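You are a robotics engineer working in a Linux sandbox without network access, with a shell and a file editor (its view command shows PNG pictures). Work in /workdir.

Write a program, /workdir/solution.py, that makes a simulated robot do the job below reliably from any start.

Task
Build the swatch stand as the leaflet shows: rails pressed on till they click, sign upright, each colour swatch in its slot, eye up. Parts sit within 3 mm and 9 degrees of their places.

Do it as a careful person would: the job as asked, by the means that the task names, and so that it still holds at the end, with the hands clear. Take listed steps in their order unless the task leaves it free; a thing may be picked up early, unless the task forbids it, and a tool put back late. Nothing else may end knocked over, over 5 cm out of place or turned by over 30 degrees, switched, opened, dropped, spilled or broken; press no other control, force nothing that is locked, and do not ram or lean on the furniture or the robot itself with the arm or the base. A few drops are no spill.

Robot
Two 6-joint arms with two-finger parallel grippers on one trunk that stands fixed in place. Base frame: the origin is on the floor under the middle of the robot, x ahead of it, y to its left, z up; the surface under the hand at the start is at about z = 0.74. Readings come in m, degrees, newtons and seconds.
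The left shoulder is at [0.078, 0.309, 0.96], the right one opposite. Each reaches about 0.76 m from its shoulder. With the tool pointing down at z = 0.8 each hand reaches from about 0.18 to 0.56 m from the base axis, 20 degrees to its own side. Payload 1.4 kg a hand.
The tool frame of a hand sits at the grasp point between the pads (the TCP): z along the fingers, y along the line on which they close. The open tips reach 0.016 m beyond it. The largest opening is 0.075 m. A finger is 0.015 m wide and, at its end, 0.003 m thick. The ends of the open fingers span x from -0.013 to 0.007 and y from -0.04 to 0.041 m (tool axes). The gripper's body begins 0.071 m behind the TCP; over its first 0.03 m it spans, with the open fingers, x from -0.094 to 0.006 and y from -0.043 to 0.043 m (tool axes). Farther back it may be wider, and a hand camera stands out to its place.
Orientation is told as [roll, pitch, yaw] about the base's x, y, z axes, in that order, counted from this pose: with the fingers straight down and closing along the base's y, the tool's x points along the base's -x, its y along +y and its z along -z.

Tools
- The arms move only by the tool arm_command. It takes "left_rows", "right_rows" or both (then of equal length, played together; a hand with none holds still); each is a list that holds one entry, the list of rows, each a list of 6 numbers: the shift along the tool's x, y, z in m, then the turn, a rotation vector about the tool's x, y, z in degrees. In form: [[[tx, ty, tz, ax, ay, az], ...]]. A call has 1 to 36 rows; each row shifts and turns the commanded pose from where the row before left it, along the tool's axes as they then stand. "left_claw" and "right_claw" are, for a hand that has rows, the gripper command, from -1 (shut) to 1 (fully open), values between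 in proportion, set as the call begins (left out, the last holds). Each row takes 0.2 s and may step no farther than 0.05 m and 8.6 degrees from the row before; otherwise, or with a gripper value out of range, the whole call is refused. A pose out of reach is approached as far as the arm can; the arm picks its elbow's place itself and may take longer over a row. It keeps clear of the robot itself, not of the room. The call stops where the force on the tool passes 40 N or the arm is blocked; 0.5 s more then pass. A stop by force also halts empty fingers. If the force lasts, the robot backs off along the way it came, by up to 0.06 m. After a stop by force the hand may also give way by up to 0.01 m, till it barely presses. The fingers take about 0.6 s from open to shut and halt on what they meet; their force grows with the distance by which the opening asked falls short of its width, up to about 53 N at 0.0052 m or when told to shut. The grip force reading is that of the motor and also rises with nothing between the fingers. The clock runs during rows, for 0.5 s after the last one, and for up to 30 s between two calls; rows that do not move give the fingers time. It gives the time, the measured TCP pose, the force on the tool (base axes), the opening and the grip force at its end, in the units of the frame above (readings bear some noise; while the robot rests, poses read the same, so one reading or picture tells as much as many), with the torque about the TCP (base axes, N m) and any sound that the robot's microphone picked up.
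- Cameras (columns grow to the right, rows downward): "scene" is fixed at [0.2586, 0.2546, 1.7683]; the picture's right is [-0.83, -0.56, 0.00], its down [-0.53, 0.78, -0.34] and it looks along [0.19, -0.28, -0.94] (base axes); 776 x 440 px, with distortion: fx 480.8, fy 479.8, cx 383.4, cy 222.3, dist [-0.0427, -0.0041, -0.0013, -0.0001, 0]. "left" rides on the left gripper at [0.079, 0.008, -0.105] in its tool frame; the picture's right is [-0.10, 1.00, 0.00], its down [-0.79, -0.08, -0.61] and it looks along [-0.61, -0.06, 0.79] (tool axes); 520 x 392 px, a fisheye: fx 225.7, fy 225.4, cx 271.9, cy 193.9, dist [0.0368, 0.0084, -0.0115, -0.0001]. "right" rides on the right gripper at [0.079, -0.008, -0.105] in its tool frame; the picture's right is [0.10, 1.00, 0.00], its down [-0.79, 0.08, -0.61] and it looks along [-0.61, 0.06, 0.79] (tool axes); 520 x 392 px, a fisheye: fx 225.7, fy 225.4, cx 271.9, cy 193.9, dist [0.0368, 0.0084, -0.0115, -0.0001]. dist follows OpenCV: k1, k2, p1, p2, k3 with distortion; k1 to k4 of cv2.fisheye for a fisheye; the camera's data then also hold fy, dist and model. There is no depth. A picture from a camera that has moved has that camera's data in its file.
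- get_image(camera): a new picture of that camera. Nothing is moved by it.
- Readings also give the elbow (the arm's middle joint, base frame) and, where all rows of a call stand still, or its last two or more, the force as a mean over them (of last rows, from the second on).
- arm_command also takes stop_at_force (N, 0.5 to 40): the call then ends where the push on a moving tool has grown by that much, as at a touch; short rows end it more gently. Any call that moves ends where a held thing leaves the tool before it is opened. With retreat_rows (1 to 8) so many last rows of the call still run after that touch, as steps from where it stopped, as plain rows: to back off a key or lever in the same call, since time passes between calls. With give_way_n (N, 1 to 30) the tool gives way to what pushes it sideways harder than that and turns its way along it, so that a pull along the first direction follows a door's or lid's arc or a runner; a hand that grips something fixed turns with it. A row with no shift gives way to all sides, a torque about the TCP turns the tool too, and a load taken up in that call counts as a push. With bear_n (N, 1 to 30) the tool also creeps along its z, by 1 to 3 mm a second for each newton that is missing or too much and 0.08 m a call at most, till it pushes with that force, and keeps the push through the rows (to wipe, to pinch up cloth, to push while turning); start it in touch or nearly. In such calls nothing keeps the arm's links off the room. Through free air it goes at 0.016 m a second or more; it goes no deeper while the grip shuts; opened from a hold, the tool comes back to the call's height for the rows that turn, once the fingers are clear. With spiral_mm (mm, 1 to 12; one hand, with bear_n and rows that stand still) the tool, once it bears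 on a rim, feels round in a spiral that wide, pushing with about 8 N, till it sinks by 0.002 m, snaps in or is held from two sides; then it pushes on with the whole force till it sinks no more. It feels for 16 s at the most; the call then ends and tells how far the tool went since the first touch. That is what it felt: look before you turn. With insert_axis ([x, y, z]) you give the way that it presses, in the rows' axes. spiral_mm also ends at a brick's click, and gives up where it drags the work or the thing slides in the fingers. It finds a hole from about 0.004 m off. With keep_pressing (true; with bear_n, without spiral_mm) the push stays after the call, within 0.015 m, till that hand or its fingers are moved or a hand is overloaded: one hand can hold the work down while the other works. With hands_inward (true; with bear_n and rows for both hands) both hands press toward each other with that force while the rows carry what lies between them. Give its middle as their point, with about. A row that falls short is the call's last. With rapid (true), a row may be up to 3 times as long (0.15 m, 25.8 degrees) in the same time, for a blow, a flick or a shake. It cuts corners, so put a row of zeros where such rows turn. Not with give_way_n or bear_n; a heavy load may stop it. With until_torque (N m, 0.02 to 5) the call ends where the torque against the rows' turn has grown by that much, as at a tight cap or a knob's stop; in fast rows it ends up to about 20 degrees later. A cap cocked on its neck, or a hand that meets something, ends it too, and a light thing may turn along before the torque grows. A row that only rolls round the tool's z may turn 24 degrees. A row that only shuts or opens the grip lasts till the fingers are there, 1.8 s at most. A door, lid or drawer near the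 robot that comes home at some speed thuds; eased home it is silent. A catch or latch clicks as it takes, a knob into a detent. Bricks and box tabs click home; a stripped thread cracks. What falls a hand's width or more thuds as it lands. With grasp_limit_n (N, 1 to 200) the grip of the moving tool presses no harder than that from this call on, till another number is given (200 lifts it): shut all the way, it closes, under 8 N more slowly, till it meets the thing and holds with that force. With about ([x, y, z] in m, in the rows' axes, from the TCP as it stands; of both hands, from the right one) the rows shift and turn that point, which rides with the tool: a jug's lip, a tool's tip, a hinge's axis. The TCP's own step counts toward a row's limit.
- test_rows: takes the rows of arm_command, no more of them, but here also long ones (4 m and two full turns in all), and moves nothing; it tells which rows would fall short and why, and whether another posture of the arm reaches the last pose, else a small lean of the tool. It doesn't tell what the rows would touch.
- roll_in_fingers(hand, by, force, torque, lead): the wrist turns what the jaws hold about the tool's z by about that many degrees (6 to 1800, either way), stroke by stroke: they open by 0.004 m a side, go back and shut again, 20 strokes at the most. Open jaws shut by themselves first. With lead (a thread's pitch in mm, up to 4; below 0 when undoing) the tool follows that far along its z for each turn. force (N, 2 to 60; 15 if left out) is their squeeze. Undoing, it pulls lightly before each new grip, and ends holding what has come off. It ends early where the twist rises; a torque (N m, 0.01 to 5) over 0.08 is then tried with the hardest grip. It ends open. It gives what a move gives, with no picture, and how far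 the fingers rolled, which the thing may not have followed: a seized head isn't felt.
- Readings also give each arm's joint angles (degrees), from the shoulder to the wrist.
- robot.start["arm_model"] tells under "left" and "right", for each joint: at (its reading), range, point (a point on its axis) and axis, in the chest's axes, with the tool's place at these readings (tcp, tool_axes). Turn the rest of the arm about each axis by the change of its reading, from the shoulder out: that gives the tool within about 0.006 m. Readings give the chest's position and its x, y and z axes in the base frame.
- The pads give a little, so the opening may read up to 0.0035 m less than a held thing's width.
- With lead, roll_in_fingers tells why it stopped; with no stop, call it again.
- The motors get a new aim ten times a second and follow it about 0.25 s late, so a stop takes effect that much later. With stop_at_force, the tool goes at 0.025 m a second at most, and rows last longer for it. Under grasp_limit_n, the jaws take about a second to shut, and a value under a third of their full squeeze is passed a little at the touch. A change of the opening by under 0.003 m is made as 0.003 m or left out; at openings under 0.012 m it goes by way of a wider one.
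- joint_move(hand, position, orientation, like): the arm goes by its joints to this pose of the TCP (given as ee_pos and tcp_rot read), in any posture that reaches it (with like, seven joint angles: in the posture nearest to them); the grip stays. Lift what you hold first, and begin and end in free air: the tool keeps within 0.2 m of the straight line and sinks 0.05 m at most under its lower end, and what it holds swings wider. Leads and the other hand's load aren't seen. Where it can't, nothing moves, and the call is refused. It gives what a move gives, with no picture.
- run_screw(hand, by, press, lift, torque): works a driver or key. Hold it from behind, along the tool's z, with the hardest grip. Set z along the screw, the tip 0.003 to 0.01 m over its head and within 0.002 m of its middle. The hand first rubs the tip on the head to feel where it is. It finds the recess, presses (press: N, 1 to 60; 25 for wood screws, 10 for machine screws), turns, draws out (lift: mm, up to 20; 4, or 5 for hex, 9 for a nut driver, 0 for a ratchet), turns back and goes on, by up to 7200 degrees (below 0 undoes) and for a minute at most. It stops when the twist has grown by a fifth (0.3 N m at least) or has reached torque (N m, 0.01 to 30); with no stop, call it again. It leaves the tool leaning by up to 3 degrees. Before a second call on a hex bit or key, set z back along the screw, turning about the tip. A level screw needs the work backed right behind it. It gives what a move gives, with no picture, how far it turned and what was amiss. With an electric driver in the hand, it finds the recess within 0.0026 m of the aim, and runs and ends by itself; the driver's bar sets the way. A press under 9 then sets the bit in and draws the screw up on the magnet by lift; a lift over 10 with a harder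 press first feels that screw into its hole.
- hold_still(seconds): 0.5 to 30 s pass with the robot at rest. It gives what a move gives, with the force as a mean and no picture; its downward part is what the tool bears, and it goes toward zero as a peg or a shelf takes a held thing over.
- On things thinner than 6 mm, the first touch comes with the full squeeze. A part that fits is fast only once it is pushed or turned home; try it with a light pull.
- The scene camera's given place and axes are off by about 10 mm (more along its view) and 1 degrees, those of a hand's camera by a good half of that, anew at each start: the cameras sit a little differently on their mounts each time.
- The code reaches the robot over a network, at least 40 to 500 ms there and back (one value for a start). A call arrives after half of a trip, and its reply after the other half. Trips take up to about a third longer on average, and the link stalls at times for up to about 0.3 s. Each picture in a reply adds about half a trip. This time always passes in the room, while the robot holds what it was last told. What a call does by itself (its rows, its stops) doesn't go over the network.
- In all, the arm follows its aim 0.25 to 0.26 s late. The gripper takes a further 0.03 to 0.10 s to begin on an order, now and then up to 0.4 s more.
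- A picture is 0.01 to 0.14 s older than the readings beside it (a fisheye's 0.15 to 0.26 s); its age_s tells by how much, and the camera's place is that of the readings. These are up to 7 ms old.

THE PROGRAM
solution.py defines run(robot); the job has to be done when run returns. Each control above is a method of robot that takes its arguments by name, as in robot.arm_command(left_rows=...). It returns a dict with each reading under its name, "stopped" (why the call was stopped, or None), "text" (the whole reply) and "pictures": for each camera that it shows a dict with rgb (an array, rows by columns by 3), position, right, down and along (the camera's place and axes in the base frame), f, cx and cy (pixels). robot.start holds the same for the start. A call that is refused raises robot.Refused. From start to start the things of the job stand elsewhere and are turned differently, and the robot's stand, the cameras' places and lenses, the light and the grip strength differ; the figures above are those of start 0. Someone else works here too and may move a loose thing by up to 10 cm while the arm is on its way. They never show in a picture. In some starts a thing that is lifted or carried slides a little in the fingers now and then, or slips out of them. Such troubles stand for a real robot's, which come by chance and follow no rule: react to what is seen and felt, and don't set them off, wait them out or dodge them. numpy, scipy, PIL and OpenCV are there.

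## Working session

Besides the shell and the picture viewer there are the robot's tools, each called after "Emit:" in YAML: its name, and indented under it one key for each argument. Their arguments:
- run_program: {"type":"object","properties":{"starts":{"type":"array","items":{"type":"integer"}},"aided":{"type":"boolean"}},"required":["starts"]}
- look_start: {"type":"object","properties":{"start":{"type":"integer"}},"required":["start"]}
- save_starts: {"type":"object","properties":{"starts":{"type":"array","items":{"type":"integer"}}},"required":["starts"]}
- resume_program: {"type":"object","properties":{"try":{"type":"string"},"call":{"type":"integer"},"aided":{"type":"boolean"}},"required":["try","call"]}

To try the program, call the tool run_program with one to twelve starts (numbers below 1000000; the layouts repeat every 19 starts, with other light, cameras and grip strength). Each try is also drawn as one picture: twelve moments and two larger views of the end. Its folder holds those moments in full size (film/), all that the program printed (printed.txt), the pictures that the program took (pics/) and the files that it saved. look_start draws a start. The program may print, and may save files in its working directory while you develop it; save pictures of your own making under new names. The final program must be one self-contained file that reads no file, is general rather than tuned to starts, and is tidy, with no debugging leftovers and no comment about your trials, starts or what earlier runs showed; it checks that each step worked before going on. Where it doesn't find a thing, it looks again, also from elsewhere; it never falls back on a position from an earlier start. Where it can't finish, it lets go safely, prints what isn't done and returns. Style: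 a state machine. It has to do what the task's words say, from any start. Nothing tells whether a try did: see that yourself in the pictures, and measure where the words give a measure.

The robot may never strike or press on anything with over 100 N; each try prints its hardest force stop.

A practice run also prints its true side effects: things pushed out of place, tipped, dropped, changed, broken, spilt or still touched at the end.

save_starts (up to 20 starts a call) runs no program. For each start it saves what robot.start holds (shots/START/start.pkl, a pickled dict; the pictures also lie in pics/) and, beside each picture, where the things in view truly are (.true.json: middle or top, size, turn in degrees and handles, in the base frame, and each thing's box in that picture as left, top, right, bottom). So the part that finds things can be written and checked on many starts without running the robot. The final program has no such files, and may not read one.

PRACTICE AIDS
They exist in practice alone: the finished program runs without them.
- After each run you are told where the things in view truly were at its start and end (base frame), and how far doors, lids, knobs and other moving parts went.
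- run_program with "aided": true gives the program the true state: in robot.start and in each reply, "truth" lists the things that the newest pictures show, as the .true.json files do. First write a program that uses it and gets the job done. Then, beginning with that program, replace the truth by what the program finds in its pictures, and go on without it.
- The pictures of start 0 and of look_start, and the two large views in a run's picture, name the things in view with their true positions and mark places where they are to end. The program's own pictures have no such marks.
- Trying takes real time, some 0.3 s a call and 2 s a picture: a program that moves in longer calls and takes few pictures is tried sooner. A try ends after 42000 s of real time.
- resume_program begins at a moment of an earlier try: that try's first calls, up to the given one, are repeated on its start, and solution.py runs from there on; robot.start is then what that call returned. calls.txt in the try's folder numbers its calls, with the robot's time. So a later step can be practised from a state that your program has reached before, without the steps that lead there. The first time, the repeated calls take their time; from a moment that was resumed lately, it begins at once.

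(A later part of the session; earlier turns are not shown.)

```bash
cd /workdir; cat src/a_base.py
```

```text
"""Builds the swatch stand: rails on the plinth, swatches in their slots, sign in the ridge.

Lengths are in mm and angles in degrees unless a name says otherwise. Both hand cameras feed one
Kalman filter that holds the poses of all parts and the errors of the arms; a state machine (Job)
picks, places and checks one part after the other.
"""
import re
from functools import cache
from itertools import product

import cv2
import numpy as np
from scipy.optimize import linear_sum_assignment
from scipy.spatial.transform import Rotation

# ---------------------------------------------------------------- geometry

UP = np.array([0.0, 0.0, 1.0])
TOOL_DOWN = np.diag([-1.0, 1.0, -1.0])
TABLE_Z = 740.0


def rx(angle):
    c, s = np.cos(np.radians(angle)), np.sin(np.radians(angle))
    return np.array([[1, 0, 0], [0, c, -s], [0, s, c]])


def ry(angle):
    c, s = np.cos(np.radians(angle)), np.sin(np.radians(angle))
    return np.array([[c, 0, s], [0, 1, 0], [-s, 0, c]])


def rz(angle):
    c, s = np.cos(np.radians(angle)), np.sin(np.radians(angle))
    return np.array([[c, -s, 0], [s, c, 0], [0, 0, 1]])


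def unit(vector):
    return vector / np.linalg.norm(vector)


def pose(position=(0, 0, 0), rotation=np.eye(3)):
    T = np.eye(4)
    T[:3, :3], T[:3, 3] = rotation, position
    return T


def inv(T):
    return pose(-T[:3, :3].T @ T[:3, 3], T[:3, :3].T)


def apply(T, points):
    return np.asarray(points, float) @ T[:3, :3].T + T[:3, 3]


def shifted(T, shift):
    return pose(T[:3, 3] + shift, T[:3, :3])


def nudged(T, step):
    """T shifted by step[:3] and turned about its own origin by step[3:] (rad), in its parent's axes."""
    return pose(T[:3, 3] + step[:3], Rotation.from_rotvec(step[3:]).as_matrix() @ T[:3, :3])


def difference(A, B):
    """The step for which nudged(A, step) is B."""
    return np.r_[B[:3, 3] - A[:3, 3], Rotation.from_matrix(B[:3, :3] @ A[:3, :3].T).as_rotvec()]


def distance(A, B):
    step = difference(A, B)
    return np.linalg.norm(step[:3]), np.degrees(np.linalg.norm(step[3:]))


def yaw_of(T):
    return np.degrees(np.arctan2(T[1, 0], T[0, 0]))


def wrap(angle, period=360):
    return (angle + period / 2) % period - period / 2


def tool_pose(position, yaw=0, lean=0, tilt=0):
    """A tool pointing down, leaning its tips away from its camera and tilted across the jaws."""
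    return pose(position, rz(yaw) @ rx(tilt) @ ry(-lean) @ TOOL_DOWN)


def spread(shift, turn):
    """Six standard deviations (mm, rad) from one or three values each in mm and degrees."""
    return np.r_[np.broadcast_to(shift, 3), np.radians(np.broadcast_to(turn, 3))]


def frame_twists(origin, axes):
    """World twists (velocity at the world origin, turn) of shifts along and turns about given axes."""
    return np.block([[axes, np.cross(origin, axes.T).T], [np.zeros((3, 3)), axes]])


# ---------------------------------------------------------------- estimation

class Belief:
    """Joint covariance of everything that is estimated; each owner keeps its own mean."""

    def __init__(self):
        self.cov = np.zeros((0, 0))
        self.owners = []

    def add(self, owner, sigma):
        start = len(self.cov)
        owner.block = np.arange(start, start + len(sigma))
        self.cov = np.pad(self.cov, (0, len(sigma)))
        self.owners.append(owner)
        self.loosen(owner.block, sigma)

    def loosen(self, block, sigma):
        self.cov[block, block] += np.square(sigma)

    def fade(self, block, keep, sigma):
        """Keeps only a share of what is known of a block and fills up with a fresh prior."""
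        keep = np.broadcast_to(keep, len(block))
        self.cov[block] *= keep[:, None]
        self.cov[:, block] *= keep
        self.loosen(block, sigma * np.sqrt(1 - keep ** 2))

    def shift(self, step):
        for owner in self.owners:
            if step[owner.block].any():
                owner.nudge(step[owner.block])

    def save(self):
        return self.cov.copy(), [(owner.parent, owner.mean) for owner in self.owners]

    def restore(self, saved):
        self.cov = saved[0].copy()
        for owner, (parent, mean) in zip(self.owners, saved[1]):
            owner.parent, owner.mean = parent, mean


class Frame:
    """An estimated pose (mean) in a parent frame; no parent means the robot's base."""

    def __init__(self, belief, parent=None, mean=np.eye(4), sigma=np.zeros(6)):
        self.belief, self.parent, self.mean = belief, parent, mean
        belief.add(self, sigma)

    @property
    def T(self):
        return self.parent.T @ self.mean if self.parent else self.mean

    def nudge(self, step):
        self.mean = nudged(self.mean, step)

    def put(self, parent, mean, sigma):
        self.parent, self.mean = parent, mean
        self.belief.fade(self.block, 0.0, sigma)

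    def loosen(self, sigma):
        self.belief.loosen(self.block, sigma)

    def twists(self):
        """World twist of this frame for each entry of the belief."""
        G = self.parent.twists() if self.parent else np.zeros((6, len(self.belief.cov)))
        G[:, self.block] = frame_twists(self.T[:3, 3], self.parent.T[:3, :3] if self.parent else np.eye(3))
        return G


class Pin:
    """A pose that is taken as exact relative to a frame."""

    def __init__(self, frame, T):
        self.frame, self.belief, self.twists, self.mean = frame, frame.belief, frame.twists, inv(frame.T) @ T

    @property
    def T(self):
        return self.frame.T @ self.mean


# ---------------------------------------------------------------- arms

UPPER_ARM, FOREARM, FOREARM_BEND, WRIST_LINK = 264.0, 252.24, 13.76, 74.0
WRIST_TO_TCP = np.array([44.0, 0.0, 166.3])
JOINT_LOW = np.array([-120, -88, 0, -88, -88, -118])
JOINT_HIGH = np.array([120, 118, 175, 88, 88, 118])
OFFSET_SIGMA = np.radians([1.0, 1.0, 1.0, 2.0, 2.5, 2.5])
SAG = np.radians([0.0, 0.0, 1.6, 2.9, 1.7, 0.0])
SAG_SIGMA = np.radians([0.0, 1.0, 1.5, 3.0, 3.0, 2.0])
PLAY_SIGMA = np.radians([0.15, 0.08, 0.1, 0.2, 0.3, 0.3])
STIFFNESS = np.array([80, 80, 80, 10, 10, 10])
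FRICTION_LAG = np.array([0.25, 0.3, 0.25, 0.4, 0.4, 0.4])


def frame_room(T):
    """How far the hand's camera is in front of or above the robot's frame."""
    x, _, z = apply(T, (79, 0, -105))
    return max(x - 200, z - 870)


class Arm:
    """One arm: kinematics, latest readings, and the estimated difference between read and true joints.

    The difference (mean, rad) is a fixed offset, a sag under the hand's weight and a changing play.
    """

    def __init__(self, name, belief, start):
        self.name, self.belief = name, belief
        self.side = 1 if name == "left" else -1
        self.base = np.array([60.0, 300.0 * self.side, 960.0])
        self.mean = np.r_[np.zeros(6), SAG, np.zeros(6)]
        belief.add(self, np.r_[OFFSET_SIGMA, SAG_SIGMA, PLAY_SIGMA])
        self.parent = self.joints = self.held = self.grip_width = self.cached = None
        self.read(start)
        self.command, self.gain = self.reading, np.ones(3, np.float32)
        self.droop, self.friction, self.heading = np.zeros(6), FRICTION_LAG.copy(), np.zeros(6)
        mount = inv(self.reading) @ camera_pose(start["pictures"][name])
        self.camera = Frame(belief, self, mount, spread((6, 4, 8), 0.5))

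    def read(self, reply):
        roll, pitch, yaw = reply[self.name + "_tcp_rot"]
        self.reading = pose(1000 * np.array(reply[self.name + "_ee_pos"]), rz(yaw) @ ry(pitch) @ rx(roll) @ TOOL_DOWN)
        self.opening = 1000 * reply[self.name + "_opening"]
        joints = self.inverse(self.reading)[0]
        if self.joints is not None:
            self.forget_play(np.exp(-np.abs(joints - self.joints).mean() / 3 - np.abs(joints - self.joints) / 2))
        self.joints = joints

    def forget_play(self, keep):
        self.belief.fade(self.block[12:], keep, PLAY_SIGMA)
        self.mean = np.r_[self.mean[:12], self.mean[12:] * keep]

    def nudge(self, step):
        self.mean = self.mean + step

    def chain(self, q):
        """TCP pose, and a point on and the direction of each joint axis."""
        plane = rz(q[0])
        shoulder = self.base + plane[:, 0] * 20
        elbow = shoulder + plane @ ry(q[1]) @ UP * UPPER_ARM
        fold = elbow + plane @ ry(q[1] + q[2] - FOREARM_BEND) @ UP * FOREARM
        link = plane @ ry(q[1] + q[2] + q[3] - 180)
        wrist = fold - link[:, 2] * WRIST_LINK
        hand = link @ rx(q[4]) @ rz(q[5])
        T = pose(wrist + hand @ TOOL_DOWN @ WRIST_TO_TCP, hand @ TOOL_DOWN)
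        points = np.array([self.base, shoulder, elbow, fold, wrist, wrist])
        return T, points, np.array([UP, plane[:, 1], plane[:, 1], plane[:, 1], link[:, 0], hand[:, 2]])

    def inverse(self, T):
        """Joint angles for a TCP pose, and the room left to the nearest limit (mm of reach or degrees)."""
        wrist = T[:3, 3] - T[:3, :3] @ WRIST_TO_TCP - self.base
        azimuth = np.degrees(np.arctan2(wrist[1], wrist[0]))
        M = rz(-azimuth) @ T[:3, :3] @ TOOL_DOWN
        pitch = np.arctan2(M[0, 2], M[2, 2])
        out = np.hypot(*wrist[:2]) - 20 + WRIST_LINK * np.sin(pitch)
        high = wrist[2] + WRIST_LINK * np.cos(pitch)
        span = np.hypot(out, high)
        bend = np.arccos(np.clip((span ** 2 - UPPER_ARM ** 2 - FOREARM ** 2) / (2 * UPPER_ARM * FOREARM), -1, 1))
        shoulder = np.arctan2(out, high) - np.arctan2(FOREARM * np.sin(bend), UPPER_ARM + FOREARM * np.cos(bend))
        elbow = bend + np.radians(FOREARM_BEND)
        q = np.r_[azimuth, np.degrees([shoulder, elbow, pitch + np.pi - shoulder - elbow,
                                       np.arcsin(np.clip(-M[1, 2], -1, 1)), np.arctan2(M[1, 0], M[1, 1])])]
        return q, min(UPPER_ARM + FOREARM - span, (q - JOINT_LOW).min(), (JOINT_HIGH - q).min())

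    def levers(self, q):
        """Lever (m) of the hand's weight about each joint."""
        T, points, axes = self.chain(q)
        return (axes * np.cross(T[:3, 3] - 130 * T[:3, 2] - points, -UP)).sum(1) / 1000

    def error(self, q):
        return np.degrees(self.mean[:6] + self.mean[6:12] * self.levers(q) + self.mean[12:])

    @property
    def T(self):
        """Where the tool truly is."""
        if not self.cached or self.cached[0] is not self.joints or self.cached[1] is not self.mean:
            self.cached = self.joints, self.mean, self.chain(self.joints + self.error(self.joints))[0]
        return self.cached[2]

    def twists(self):
        _, points, axes = self.chain(self.joints + self.error(self.joints))
        joint = np.vstack([np.cross(points, axes).T, axes.T])
        G = np.zeros((6, len(self.belief.cov)))
        G[:, self.block] = np.hstack([joint, joint * self.levers(self.joints), joint])
        return G

    def aim(self, T):
        """The joint readings at which the tool truly is at T."""
        q = self.inverse(T)[0]
        return q - self.error(q)

    def commanded(self, q):
        """The pose to command so that the joints come to these readings."""
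        return self.chain(np.clip(q + self.droop, np.maximum(JOINT_LOW, (-180, -180, 20, -180, -180, -180)), JOINT_HIGH))[0]

    def wind_up(self, force, point):
        """How far the joints have to be commanded beyond their place to exert a force (N) at a point."""
        _, points, axes = self.chain(self.joints + self.error(self.joints))
        return np.degrees((axes * np.cross(point - points, force)).sum(1) / 1000 / STIFFNESS)

    def learn_lag(self, travel):
        """Splits what the joints fell short of their command into a droop and a friction part."""
        surprise = self.inverse(self.command)[0] - self.joints - self.droop - self.heading * self.friction
        surprise *= (travel * self.heading > 0.05) | (surprise * self.heading > 0)
        self.droop += 0.55 * surprise
        self.friction = np.clip(self.friction + 0.12 * surprise * self.heading, 0.1, 1.5)

    def room(self, T):
        """The least margin of a true tool pose to the joint limits, the reach and the robot's own frame."""
        q, room = self.inverse(T)
        if room < -10:
            return room
        read = self.chain(q - self.error(q))[0]
        return min(room, self.inverse(read)[1], frame_room(read))


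# ---------------------------------------------------------------- parts

COLOURS = dict(
    table=(174, 155, 120), tray=(172, 165, 146), wood=(218, 184, 132), plinth=(80, 80, 82),
    steel=(150, 150, 152), sign=(228, 228, 228), finger=(70, 70, 72),
    white=(230, 230, 230), grey=(150, 155, 160), brown=(150, 108, 80), black=(58, 57, 55),
    green=(70, 160, 95), teal=(55, 162, 160), blue=(70, 108, 205), purple=(130, 85, 185),
    red=(198, 65, 60), orange=(238, 125, 55), yellow=(232, 198, 55), pink=(225, 118, 165))
SIDE_LIGHT = np.array([0.63, 0.59, 0.54])
ROWS = dict(high=("white", "grey", "brown", "black"), middle=("green", "teal", "blue", "purple"),
            low=("red", "orange", "yellow", "pink"))
RAIL_HEIGHT = dict(low=16, middle=32, high=48)
RAIL_Y = dict(low=-62, middle=-14, high=34)
SLOT_X, SLOT_DEPTH, RIDGE_DEPTH = (-60, -20, 20, 60), 10, 12
SLAB, RIDGE_TOP, RIDGE_Y, TENON_X, TENON_TOP = 12, 27, 78.3, 87, 21
TRAY_FLOOR, STRIP_TOP, SIGN_STRIP_X = 4, 16, 100
TRAY_PLACES = tuple(product((-85, -25), (-70, 0, 70)))


class Body(Frame):
    """A part made of boxes, with dark holes in top faces and the edges that cameras can follow.

    Its origin is the middle of its underside, x runs along it and z is up.
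    """

    def __init__(self, belief, name):
        super().__init__(belief)
        self.name, self.holder, self.seat = name, None, None
        self.low, self.high, self.colour = np.zeros((3, 0, 3))
        self.points, self.tangents = np.zeros((2, 0, 3))
        self.holes = np.zeros((0, 5))

    def box(self, low, high, colour, edges="tvb"):
        """Adds a box with its top (t), vertical (v) and bottom (b) edges."""
        self.low, self.high = np.vstack([self.low, low]), np.vstack([self.high, high])
        self.colour = np.vstack([self.colour, COLOURS[colour]])
        corners = [(low[0], low[1]), (high[0], low[1]), (high[0], high[1]), (low[0], high[1])]
        for a, b in zip(corners, corners[1:] + corners[:1]):
            ends = dict(t=((*a, high[2]), (*b, high[2])), b=((*a, low[2]), (*b, low[2])),
                        v=((*a, low[2]), (*a, high[2])))
            for kind in edges:
                self.edge(*ends[kind])

    def hole(self, x, y, z, half_x, half_y):
        self.holes = np.vstack([self.holes, (x, y, z, half_x, half_y)])
        corners = [(x + i * half_x, y + j * half_y, z) for i, j in ((-1, -1), (1, -1), (1, 1), (-1, 1))]
        for a, b in zip(corners, corners[1:] + corners[:1]):
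            self.edge(a, b)

    def edge(self, a, b, step=2.0, trim=1.5):
        run = np.subtract(b, a, dtype=float)
        length = np.linalg.norm(run)
        count = max(1, round((length - 2 * trim) / step))
        along = trim + (np.arange(count) + 0.5) / count * (length - 2 * trim)
        self.points = np.vstack([self.points, a + along[:, None] * run / length])
< truncated lines 368-464 >
        box, near = enter[hit].argmin(1), near[hit]
        axis, reach[near] = walls[hit, box].argmax(1), enter[hit, box]
        upward = -np.sign(way[near, axis]) * T[2, axis]
        colour[near] = body.colour[box] * (SIDE_LIGHT + (1 - SIDE_LIGHT) * upward[:, None])
        off = np.abs((start + way[near] * reach[near, None])[:, None] - body.holes[:, :3])
        colour[near[((off[..., :2] < body.holes[:, 3:]).all(2) & (off[..., 2] < 1e-3)).any(1)]] *= 0.42
    return reach, colour


class View:
    """A picture from a hand's fisheye camera, in brightness and two colour differences."""

    def __init__(self, arm, picture, scene):
        self.arm, self.camera = arm, arm.camera
        self.rgb = picture["rgb"].astype(np.float32)
        self.focal = np.array([picture["f"], picture["fy"]])
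        self.centre = np.array([picture["cx"], picture["cy"]])
        self.lens = np.r_[picture["dist"][3::-1], 1]
        self.clear = self.clear_of_gripper()
        self.gain = self.balance(scene)
        self.levels = {0: self.rgb * self.gain @ OPPONENT.T}

    def balance(self, scene):
        """The gain for each colour channel that makes the picture as bright as the models."""
        pixels = np.mgrid[80:450:10, 20:230:10].reshape(2, -1).T
        reach, expected = cast(scene, self.camera.T[:3, 3], self.rays(pixels))
        actual = sample(self.rgb, pixels) + 1
        ratio = (expected / actual)[self.sees(pixels) & (reach < 450) & (expected.min(1) > 90) & (actual.min(1) > 60)]
        if len(ratio) < 30:
            return self.arm.gain
        self.arm.gain = np.median(ratio, 0).astype(np.float32)
        return self.arm.gain

    def blurred(self, sigma):
        if sigma not in self.levels:
            self.levels[sigma] = cv2.GaussianBlur(self.levels[0], (0, 0), sigma)
        return self.levels[sigma]

    def project(self, points, T=None):
        T = self.camera.T if T is None else T
        local = (points - T[:3, 3]) @ T[:3, :3]
        radius = np.hypot(local[..., 0], local[..., 1]) + 1e-9
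        angle = np.minimum(np.arctan2(radius, local[..., 2]), 1.5)
        return local[..., :2] * (angle * np.polyval(self.lens, angle ** 2) / radius)[..., None] * self.focal + self.centre

    def rays(self, pixels):
        plane = (pixels - self.centre) / self.focal
        angle = radius = np.linalg.norm(plane, axis=-1) + 1e-12
        for _ in range(4):
            angle = radius / np.polyval(self.lens, angle ** 2)
        return np.concatenate([plane * (np.sin(angle) / radius)[..., None], np.cos(angle)[..., None]], -1) @ self.camera.T[:3, :3].T

    def finger(self, points, side):
        """Points of a finger, in the tool's axes, at the present opening."""
        return (points + (0, self.arm.opening / 2, 0)) * (1, side, 1)

    def clear_of_gripper(self):
        height, width = self.rgb.shape[:2]
        clear = np.zeros((height, width), np.uint8)
        cv2.circle(clear, (width // 2, height // 2), 245, 1, -1)
        front = self.project(np.array([[8, y, -56] for y in np.linspace(-75, 75, 9)]), self.camera.mean)
        cv2.fillPoly(clear, [np.vstack([front, (front[-1, 0], height), (front[0, 0], height)]).astype(np.int32)], 0)
        for side in (-1, 1):
            for outline in (np.vstack([FINGER_OUTER, FINGER_ROOT[:3]]), np.vstack([FINGER_ROOT[2:0:-1], FINGER_ROOT[3:], FINGER_INNER])):
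                outline = np.linspace(outline, np.roll(outline, -1, 0), 5, axis=1).reshape(-1, 3)
                pixels = self.project(self.finger(outline, side), self.camera.mean)
                cv2.fillPoly(clear, [pixels.round().astype(np.int32)], 0)
        return cv2.erode(clear, np.ones((7, 7), np.uint8), borderValue=0).astype(bool)

    def sees(self, pixels):
        at = np.clip(pixels + 0.5, 0, np.array(self.clear.shape[::-1]) - 1).astype(int)
        return self.clear[at[..., 1], at[..., 0]]


class Marks:
    """Points on visible edges, each with the step of colour that is expected across it."""

    def __init__(self, view, points, tangents, owners):
        self.view, self.points, self.owners = view, points, owners
        self.pixels = view.project(points)
        run = view.project(points + tangents) - self.pixels
        self.length = np.linalg.norm(run, axis=1) + 1e-9
        self.along = run / self.length[:, None]
        self.across = self.along[:, ::-1] * (1, -1)
        self.step = np.zeros((len(points), 3), np.float32)

    def __len__(self):
        return len(self.points)

    def keep(self, which):
        for name in ("points", "owners", "pixels", "length", "along", "across", "step"):
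            setattr(self, name, getattr(self, name)[which])
        return self

    @classmethod
    def on_bodies(cls, view, bodies, scene, gap=2.5):
        marks = cls(view, np.vstack([apply(b.T, b.points) for b in bodies]),
                    np.vstack([b.tangents @ b.T[:3, :3].T for b in bodies]),
                    np.concatenate([np.full(len(b.points), k) for k, b in enumerate(bodies)]))
        spaced = np.diff(np.floor(np.cumsum(np.minimum(marks.length / gap, 1)) + 1e-6), prepend=-1) > 0
        marks.keep(spaced & view.sees(marks.pixels) & (marks.length > 0.25))
        eye = view.camera.T[:3, 3]
        ranges = np.linalg.norm(marks.points - eye, axis=1)
        marks.keep(cast(scene, eye, (marks.points - eye) / ranges[:, None])[0] > ranges - 1.2)
        beside = marks.pixels[:, None] + np.array([-1.6, -0.25, 0.25, 1.6])[:, None] * marks.across[:, None]
        colours = cast(scene, eye, view.rays(beside.reshape(-1, 2)))[1].reshape(-1, 4, 3)
        steps = np.diff(np.minimum(colours, 255 * view.gain) @ OPPONENT.T, axis=1)
        sizes = np.linalg.norm(steps, axis=2)
        marks.step = steps[:, 1].astype(np.float32)
        return marks.keep((sizes[:, 1] > 14) & (sizes[:, 0] + sizes[:, 2] < 0.45 * sizes[:, 1]))

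    @classmethod
    def on_fingers(cls, view):
        points, tangents = [], []
        for side, line in product((-1, 1), (FINGER_OUTER, FINGER_TIP, FINGER_INNER)):
            line = apply(view.arm.T, view.finger(line, side))
            for a, b in zip(line, line[1:]):
                points += [a + (b - a) * t for t in np.linspace(0.1, 0.9, 8)]
                tangents += [(b - a) * side / 8] * 8
        marks = cls(view, np.array(points), np.array(tangents), np.zeros(len(points), int))
        marks.step[:] = OPPONENT @ np.subtract(COLOURS["table"], COLOURS["finger"])
        return marks

    def match(self, change):
        """Part of a colour change that lies along each mark's step, and how well it fits (0 to 1)."""
        size = np.linalg.norm(self.step, axis=1)
        along = np.einsum("...c,...c->...", change, self.step / size[:, None])
        return along, np.clip(along / (0.3 * size + 8), -0.3, 1) * along ** 2 / (np.einsum("...c,...c->...", change, change) + 1e-3)

    def agreement(self, pixels, blur=0):
        image, reach = self.view.blurred(blur), self.across * (1 + 0.8 * blur)
        return self.match(sample(image, pixels + reach) - sample(image, pixels - reach))[1]

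    def score(self):
        return self.agreement(self.pixels).sum() / (len(self) + 3) if len(self) else 0.0

    def find(self, pixels, radius):
        """Offset across each mark to the best edge within the radius, and that edge's quality."""
        offsets = np.arange(-radius - 1.5, radius + 1.51, 0.5)
        line = pixels + offsets[:, None, None] * self.across
        profile = sum(sample(self.view.levels[0], line + t * self.along) for t in (-1, 0, 1)) / 3
        strength, quality = self.match(profile[4:] - profile[:-4])
        peak = (strength[1:-1] >= strength[:-2]) & (strength[1:-1] > strength[2:])
        rank = np.maximum(quality[1:-1], 0) * peak * np.exp(-0.5 * (offsets[3:-3, None] / radius) ** 2)
        best, each = rank.argmax(0) + 1, np.arange(len(self))
        before, at, after = (strength[best + k, each] for k in (-1, 0, 1))
        fine = np.clip(0.25 * (before - after) / np.minimum(before - 2 * at + after, -1e-6), -0.5, 0.5)
        return offsets[2:-2][best] + fine, quality[best, each] * (rank.max(0) > 0)

    def flow(self, twists):
        """Image motion of each mark (n, 2, m) for m twists of its owner relative to the camera."""
        rate = np.stack([self.view.project(self.points + 0.01 * e) - self.pixels for e in np.eye(3)], -1) / 0.01
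        twists = twists[self.owners]
        return rate @ (twists[:, :3] + np.cross(twists[:, 3:], self.points[:, :, None], axis=1))

    def solve(self, flow, step, spent, radii):
        """Robust least squares for a step in units of the prior, of which some is spent already."""
        slope = np.einsum("nc,ncm->nm", self.across, flow)
        for radius in radii:
            offset, quality = self.find(self.pixels + flow @ step, radius)
            wanted, noise = slope @ step + offset, max(radius / 4, 0.35)
            for scale in (2 * noise, noise, noise):
                weight = quality / (1 + ((wanted - slope @ step) / scale) ** 2)
                weight *= min(1, 25 / (weight.sum() + 1e-9)) / noise ** 2
                information = slope.T @ (slope * weight[:, None]) + np.eye(len(step))
                step = np.linalg.solve(information, slope.T @ (weight * wanted) - spent)
        return step, information


def fit(view, frames, make_marks, need, close=False):
    """Updates the belief from the edges of some frames in a view, without a search if they are known
    to be close. Returns the agreement (0 to 1); below the needed one nothing is changed."""
    belief = view.camera.belief
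    saved = belief.save()
    G = np.vstack([frame.twists() - view.camera.twists() for frame in frames])
    variance, axes = np.linalg.eigh(G @ belief.cov @ G.T)
    used = variance > 1e-10
    basis = belief.cov @ G.T @ axes[:, used] / np.sqrt(variance[used])
    twists = (G @ basis).reshape(len(frames), 6, -1)
    spent = np.zeros(used.sum())
    for radii in ((6, 4, 3, 2), (3, 2, 1.5), (1.5, 1.5))[2 * close:]:
        marks = make_marks()
        if len(marks) < 8:
            belief.restore(saved)
            return 0.0
        flow = marks.flow(twists)
        step = np.zeros(len(spent)) if close or spent.any() else search(marks, flow, radii)
        step, information = marks.solve(flow, step, spent, radii[-3:])
        belief.shift(basis @ step)
        spent = spent + step
    score = make_marks().score()
    if score < need:
        belief.restore(saved)
    else:
        belief.cov -= basis @ (np.eye(len(spent)) - np.linalg.inv(information)) @ basis.T
    return score


def search(marks, flow, radii):
    """The best starting step among random draws from the prior."""
    none = np.zeros(flow.shape[2])
    blur = np.sqrt(np.mean(np.sum(flow ** 2, (1, 2))))
    if blur < 1.2:
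        return none
    random = np.random.default_rng(0)
    few = random.permutation(len(marks))[:200]
    some = Marks.__new__(Marks)
    some.__dict__.update(marks.__dict__)
    some.keep(few)
    draws = np.vstack([none, 1.2 * random.normal(size=(int(min(2500, 60 * blur ** 2)), len(none)))])
    scores = some.agreement(some.pixels + (flow[few] @ draws.T).transpose(2, 0, 1), 2).mean(1)
    steps = [some.solve(flow[few], draws[k], none, radii)[0] for k in np.argsort(-scores)[:8]]
    return max(steps, key=lambda step: marks.agreement(marks.pixels + flow @ step).mean() - 0.002 * step @ step)


def scan(view, body, scene, poses, shifts, blur, bonus):
    """Tries a body at each pose with each shift and returns the placings, best first."""
    tried = []
    for T in poses:
        body.mean = T
        marks = Marks.on_bodies(view, [body], scene, gap=5)
        if len(marks) < 8:
            continue
        marks.keep(np.unique(np.linspace(0, len(marks) - 1, 70).astype(int)))
        pixels = view.project(marks.points + shifts[:, None])
        seen = view.sees(pixels)
        scores = 2 * (marks.agreement(pixels, blur) * seen).sum(1) / (seen.sum(1) + len(marks)) + bonus(view, T, shifts)
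        tried += [(scores[k], shifted(T, shifts[k])) for k in np.argsort(-scores)[:12]]
    return [T for _, T in sorted(tried, key=lambda item: -item[0])[:150]]


def distinct(poses, count):
    kept = []
    for T in poses:
        if len(kept) < count and not any(np.all(np.less(distance(T, other), (8, 6))) for other in kept):
            kept.append(T)
    return kept


def hunt(views, body, scene, poses, shifts, sigma, need, blur=2, tries=8, bonus=lambda view, T, shifts: 0.0):
    """Searches views for a body that rests on something level and puts it at its best placing."""
    belief, scene = body.belief, [other for other in scene if other is not body] + [body]
    start = belief.save()
    body.parent = None
    guesses = [T for view in views for T in distinct(scan(view, body, scene, poses, shifts, blur, bonus), tries)]
    best, result = need, None
    for T in distinct(guesses, len(guesses)):
        body.put(None, T, sigma)
        for view in views:
            fit(view, [body], lambda: Marks.on_bodies(view, [body], scene), 0.1)
        marks = [Marks.on_bodies(view, [body], scene) for view in views]
        score = sum(each.score() * len(each) for each in marks) / (sum(map(len, marks)) + 10)
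        score += np.sum(bonus(views[0], body.T, np.zeros((1, 3))))
        if score > best:
            best, result = score, belief.save()
        belief.restore(start)
    if not result:
        belief.restore(start)
        return 0.0
    belief.restore((start[0], result[1]))
    body.put(None, body.T, sigma * (6, 6, 1, 1, 1, 3))
    for view in views:
        fit(view, [body], lambda: Marks.on_bodies(view, [body], scene), 0.1, close=True)
    return best


def swatch_contrast(view, T, shifts):
    """How far the places for swatches in a tray stand out from the gaps beside them (0 to 0.5)."""
    spots = apply(T, [[(x, y + side, 36) for side in (0, -33, 33)] for x, y in TRAY_PLACES])
    colours = sample(view.blurred(2), view.project(spots + shifts[:, None, None]))
    contrast = np.linalg.norm(colours[:, :, 1:] - colours[:, :, :1], axis=3).min(2)
    return 0.5 * np.minimum(contrast / 70, 1).mean(1)


def face_colour(view, swatch):
    spots = apply(swatch.T, [(x, 0, z) for x in range(-9, 10, 3) for z in range(26, 45, 3)])
    return np.median(sample(view.rgb, view.project(spots)), 0) * view.gain


def name_colours(colours, names):
    """Gives each measured colour a different one of the names."""
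    def features(rgb):
        return np.log(np.asarray(rgb, float) + 15) @ OPPONENT.T
    lit = [COLOURS[name] * SIDE_LIGHT * 1.05 for name in names]
    cost = np.linalg.norm(features(colours)[:, None] - features(lit), axis=2)
    return [names[k] for k in linear_sum_assignment(cost ** 2)[1]]


def grid(half_x, half_y, step_x, step_y, rotation=np.eye(3)):
    xs, ys = (step * np.arange(-(half // step), half // step + 1) for half, step in ((half_x, step_x), (half_y, step_y)))
    return np.array([(x, y, 0) for x in xs for y in ys]) @ rotation.T
```

```bash
cd /workdir; sed -n 365,468p src/a_base.py
```

```text
        count = max(1, round((length - 2 * trim) / step))
        along = trim + (np.arange(count) + 0.5) / count * (length - 2 * trim)
        self.points = np.vstack([self.points, a + along[:, None] * run / length])
        self.tangents = np.vstack([self.tangents, np.tile(run * step / length, (count, 1))])


def make_plinth(belief):
    body = Body(belief, "plinth")
    body.box((-105, -92, 0), (105, 92, SLAB), "plinth", "tb")
    body.box((-95, RIDGE_Y - 9, SLAB), (95, RIDGE_Y + 9, RIDGE_TOP), "plinth", "tv")
    body.hole(0, RIDGE_Y, RIDGE_TOP, 86, 2.6)
    for x, y in product((-TENON_X, TENON_X), RAIL_Y.values()):
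        body.box((x - 5.2, y - 2.1, SLAB), (x + 5.2, y + 2.1, TENON_TOP), "steel", "t")
    return body


def make_tray(belief):
    body = Body(belief, "tray")
    body.box((-127.5, -135, 0), (127.5, 135, TRAY_FLOOR), "tray", "")
    for a, b in (((-127.5, -135), (-127.5, 135)), ((-127.5, -135), (127.5, -135)), ((-127.5, 135), (127.5, 135))):
        body.edge((*a, 0), (*b, 0))
    for side in (-1, 1):
        body.box((126 * side - 1.5, -135, TRAY_FLOOR), (126 * side + 1.5, 135, 12), "tray", "tb" if side < 0 else "")
        body.box((-127.5, 133.5 * side - 1.5, TRAY_FLOOR), (127.5, 133.5 * side + 1.5, 12), "tray", "tb")
    for x in {x for x, _ in TRAY_PLACES}:
        body.box((x - 7, -105, TRAY_FLOOR), (x + 7, 105, STRIP_TOP), "tray")
    return body


def make_rail(belief, name):
    body = Body(belief, name + " rail")
    body.kind, body.height, body.width, body.depth = "rail", RAIL_HEIGHT[name], 22, TENON_TOP - SLAB
    body.box((-99, -11, 0), (99, 11, body.height), "wood")
    for x in SLOT_X:
        body.hole(x, 0, body.height, 15.6, 2.65)
    for x in (-TENON_X, TENON_X):
        body.hole(x, 0, body.height, 5.9, 2.5)
    return body


def make_swatch(belief):
    body = Body(belief, "swatch")
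    body.kind, body.height, body.width, body.depth = "swatch", 50, 4, SLOT_DEPTH
    body.box((-15, -2, 3.2), (15, 2, 46.8), "grey")
    body.box((-11.8, -2, 0), (11.8, 2, 50), "grey", "tb")
    return body


def make_sign(belief):
    body = Body(belief, "sign")
    body.kind, body.height, body.width, body.depth = "sign", 128, 4, RIDGE_DEPTH
    body.box((-85, -2, 0), (85, 2, 128), "sign")
    return body


def make_leaflet(belief):
    body = Body(belief, "leaflet")
    body.box((150, -215, 0), (330, 215, 300), "sign", "")
    return body


# ---------------------------------------------------------------- vision

OPPONENT = np.array([[1 / 3, 1 / 3, 1 / 3], [1.5, -1.5, 0], [0.9, 0.9, -1.8]], np.float32)
FINGER_OUTER = np.array([[7.2, 2.6, 13.6], [7.15, 5.35, -1], [7.25, 7.64, -14.2], [7.3, 15.9, -34], [7.3, 23.4, -52]])
FINGER_INNER = np.array([[-37.55, 1.58, -24], [-23.5, 0.5, -9], [-12.4, 0.05, 4], [-1.4, 0.17, 15]])
FINGER_TIP = np.array([[7.6, 0.9, 12.2], [7.4, 1.7, 12.85]])
FINGER_ROOT = np.array([[7.3, 27, -60], [7.3, 0, -60], [7.3, 0, 14], [-70, 4, -58]])


def camera_pose(picture):
    U, _, V = np.linalg.svd(np.array([picture["right"], picture["down"], picture["along"]]).T)
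    return pose(1000 * np.array(picture["position"]), U @ V)


def sample(image, pixels):
    flat = pixels.reshape(-1, 2).astype(np.float32)
    grid = np.pad(flat, ((0, -len(flat) % 1024), (0, 0))).reshape(-1, 1024, 2)
    values = cv2.remap(image, grid, None, cv2.INTER_LINEAR, borderMode=cv2.BORDER_REPLICATE)
    return values.reshape(-1, 3)[:len(flat)].reshape(*pixels.shape[:-1], 3)


def cast(bodies, eye, rays):
    """Range and flat-shaded colour of what unit rays from the eye meet first."""
    reach = np.where(rays[:, 2] < -1e-3, (TABLE_Z - eye[2]) / np.minimum(rays[:, 2], -1e-3), 9e3)
    colour = np.tile(np.array(COLOURS["table"], float), (len(rays), 1))
    for body in bodies:
        T = body.T
        start, way = (eye - T[:3, 3]) @ T[:3, :3], rays @ T[:3, :3]
        way[np.abs(way) < 1e-9] = 1e-9
        a, b = (body.low.min(0) - start) / way, (body.high.max(0) - start) / way
        leave = np.maximum(a, b).min(1)
        near = np.nonzero((np.minimum(a, b).max(1) < np.minimum(leave, reach)) & (leave > 0))[0]
        if not len(near):
            continue
        a, b = (body.low - start) / way[near, None], (body.high - start) / way[near, None]
        walls = np.minimum(a, b)
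        enter = walls.max(2)
        enter[(enter > np.maximum(a, b).min(2)) | (enter < 0)] = np.inf
        hit = np.nonzero(enter.min(1) < reach[near])[0]
        box, near = enter[hit].argmin(1), near[hit]
        axis, reach[near] = walls[hit, box].argmax(1), enter[hit, box]
        upward = -np.sign(way[near, axis]) * T[2, axis]
        colour[near] = body.colour[box] * (SIDE_LIGHT + (1 - SIDE_LIGHT) * upward[:, None])
```

```bash
cd /workdir; cat src/b_rig.py
```

```text
from a_base import *

# ---------------------------------------------------------------- moving and looking

TIPS = np.array([3.0, 0.0, 14.0])
STILL = [0.0] * 6


class Trouble(Exception):
    """A step did not come out as it should."""


def between(A, B, step, turn):
    """Poses on the straight way from A to B, the last one being B."""
    shift, angle = distance(A, B)
    count = int(max(1, np.ceil(shift / step), np.ceil(angle / turn)))
    return [nudged(A, difference(A, B) * k / count) for k in range(1, count + 1)]


def row_between(A, B):
    step = inv(A) @ B
    return [*map(float, step[:3, 3] / 1000), *map(float, Rotation.from_matrix(step[:3, :3]).as_rotvec(degrees=True))]


def tips_at(position, yaw=0, lean=0, tilt=0):
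    """The tool pose that puts the middle of the fingertips at a place."""
    return tool_pose(position, yaw, lean, tilt) @ pose(-TIPS)


def looking_at(target, yaw, lean=25, reach=200):
    """The tool pose whose camera sees a place well clear of the fingers."""
    return tool_pose(target, yaw, lean) @ pose((0.31 * reach - 79, 0, 105 - 0.95 * reach))


@cache
def gripper_points(opening):
    """Points on the fingers, the gripper's body and its camera, in the tool's axes."""
    points = []
    for z in np.r_[15, 12:-61:-4]:
        rear, front = np.interp(-z, (-15, 24, 60), (-1.5, -38, -72)), np.interp(-z, (-15, -12), (3, 7.4))
        thick = np.interp(-z, (-15, 14, 52, 60), (2.5, 7.6, 23.4, 26))
        points += [(x, side * (opening / 2 + y), z) for x in np.linspace(rear, front, int((front - rear) / 4) + 2)
                   for y in (0, thick) for side in (-1, 1)]
    points += product(np.linspace(-94, 7, 9), np.linspace(-45, 45, 9), (-66,))
    points += product(np.linspace(55, 100, 4), (-25, 0, 25), (-85,))
    return np.array(points)


def clearance(points, bodies):
    """Least distance from the points to the table and to the boxes of the bodies (below 0: inside)."""
    least = points[:, 2].min() - TABLE_Z
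    for body in bodies:
        local = apply(inv(body.T), points)
        local = local[(np.maximum(body.low.min(0) - local, local - body.high.max(0)) < 25).all(1), None]
        if len(local):
            out = np.maximum(body.low - local, local - body.high)
            least = min(least, (np.linalg.norm(np.maximum(out, 0), axis=2) + np.minimum(out.max(2), 0)).min())
    return least


class Rig:
    """The robot's two arms and cameras, and the things that have been found so far."""

    def __init__(self, robot):
        self.robot, self.belief, self.scene, self.unseen = robot, Belief(), [], []
        self.arms = [Arm(name, self.belief, robot.start) for name in ("left", "right")]
        self.reply, self.clicks = robot.start, 0

    def other(self, arm):
        return self.arms[1 - self.arms.index(arm)]

    def play(self, arm, commands, opening=None, rest=1, **options):
        """Runs an arm through commanded poses. Returns whether it got to the last one."""
        if opening is not None:
            options[arm.name + "_claw"] = float(np.clip(opening / 37.5 - 1, -1, 1))
        poses = [arm.command]
        for T in commands:
            poses += between(poses[-1], T, 48, 8.4)
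        poses += [poses[-1]] * rest
        for first in range(0, len(poses) - 1, 36):
            some = poses[first:first + 37]
            rows = [STILL if A is B else row_between(A, B) for A, B in zip(some, some[1:])]
            self.reply = self.robot.arm_command(**{arm.name + "_rows": [rows]}, **options)
            arrived = self.take_reply(arm, some)
            if not arrived:
                break
        if arm.held and opening is None and arm.opening < arm.grip_width / 2:
            arm.held.put(None, arm.held.T, np.zeros(6))
            arm.held = None
            raise Trouble("a part slipped out of the fingers")
        return arrived

    def take_reply(self, arm, poses):
        """Notes the readings, any click, and the pose that the arm is now commanded to."""
        for each in self.arms:
            each.read(self.reply)
        self.clicks += bool(re.search("heard:.*(snap|click)", self.reply["text"]))
        short = re.search(r"out of reach.*?row (\d+).*?short by ([\d.]+) m and ([\d.]+)", self.reply["text"])
        if self.reply["stopped"]:
            arm.command, arm.heading = arm.reading, np.zeros(6)
        elif short:
            A, B = poses[int(short[1]) - 1], poses[int(short[1])]
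            shift, angle = distance(A, B)
            missing = (1000 * float(short[2]) + 5 * float(short[3])) / (shift + 5 * angle + 1e-6)
            arm.command = nudged(A, difference(A, B) * max(0, 1 - missing))
        else:
            arm.command = poses[-1]
        return not (self.reply["stopped"] or short)

    def move(self, arm, *targets, pace=30, free=True, **options):
        """Takes the true tool through the targets on straight lines, leading each joint by its friction."""
        poses, commands, start = [arm.T], [], arm.joints
        for T in targets:
            poses += between(poses[-1], T, pace, pace / 5)
        joints = start
        for T in poses[1:]:
            goal = arm.aim(T)
            arm.heading = np.where(np.abs(goal - joints) > 0.04, np.sign(goal - joints), arm.heading)
            commands.append(arm.commanded(goal + arm.heading * arm.friction))
            start, joints = joints, goal
        arrived = self.play(arm, commands, **options)
        if arrived and free:
            arm.learn_lag(arm.joints - start)
        return arrived

    def push(self, arm, forces):
        """Presses the fingertips straight down with each force (N) in turn."""
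        commands = [arm.commanded(arm.joints + arm.wind_up(-force * UP, apply(arm.T, TIPS))) for force in forces]
        self.play(arm, [shifted(T, (max(0, 2 - frame_room(T)), 0, 0)) for T in commands])
        arm.heading = np.zeros(6)

    def outline(self, arm, opening):
        """Points on a gripper and on what it holds, in the tool's axes."""
        load = [apply(arm.held.mean, arm.held.points[::6])] if arm.held else []
        return np.vstack([gripper_points(round(opening)), *load])

    def obstacles(self, arm):
        return [body for body in self.scene + self.unseen if body is not arm.held]

    def travel(self, arm, goal, opening=None):
        """Goes to a pose by the joints, as far over and in front of the things on the table as needed."""
        points, things, plans = self.outline(arm, max(opening or 0, arm.opening)), self.obstacles(arm), []
        start = arm.T
        enough = min(20, *(clearance(apply(T, points), things) - 2 for T in (start, goal)))
        for rise, back in sorted(product((0, 30, 60, 100), (0, 50, 100, 160)), key=sum):
            top = max(start[2, 3], goal[2, 3]) + rise
            stops = [shifted(T, (-np.clip(T[0, 3] - 380, 0, back), 0, top - T[2, 3])) for T in (start, goal)] if rise + back else []
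            if any(arm.room(T) < 1 for T in stops):
                continue
            joints = [arm.inverse(T)[0] for T in (start, *stops, goal)]
            way = [arm.chain(q)[0] for a, b in zip(joints, joints[1:])
                   for q in np.linspace(a, b, int(np.abs(b - a).max() / 4) + 2)[1:]][:-1] + [goal]
            plans.append((min(min(clearance(apply(T, points), things), 20 + frame_room(T)) for T in way), way))
            if plans[-1][0] >= enough:
                break
        if not self.move(arm, *max(plans, key=lambda plan: plan[0])[1], pace=45, opening=opening):
            raise Trouble("the arm was stopped on its way")

    def within_reach(self, arm, T):
        """The pose, drawn back toward the shoulder as far as the arm's reach asks."""
        for _ in range(40):
            if arm.inverse(T)[1] >= 2 and arm.inverse(arm.chain(arm.aim(T))[0])[1] >= 2:
                break
            T = shifted(T, 4 * unit((arm.base - T[:3, 3]) * (1, 1, 0)))
        return T

    def settle(self, arm, T, within=1.0, tries=3):
        """Repeats a move until the readings are at its goal."""
        for _ in range(tries):
            shift, angle = distance(arm.T, T)
            if shift < within and angle < within / 2:
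                return
            self.move(arm, T)

    def grip(self, arm, opening, **options):
        self.play(arm, [], opening, rest=1, **options)

    def look(self, arm):
        return View(arm, self.robot.get_image(camera=arm.name)["pictures"][arm.name], self.scene)

    def see(self, view, *bodies, need=0.4):
        return fit(view, bodies, lambda: Marks.on_bodies(view, bodies, self.scene), need) >= need
```

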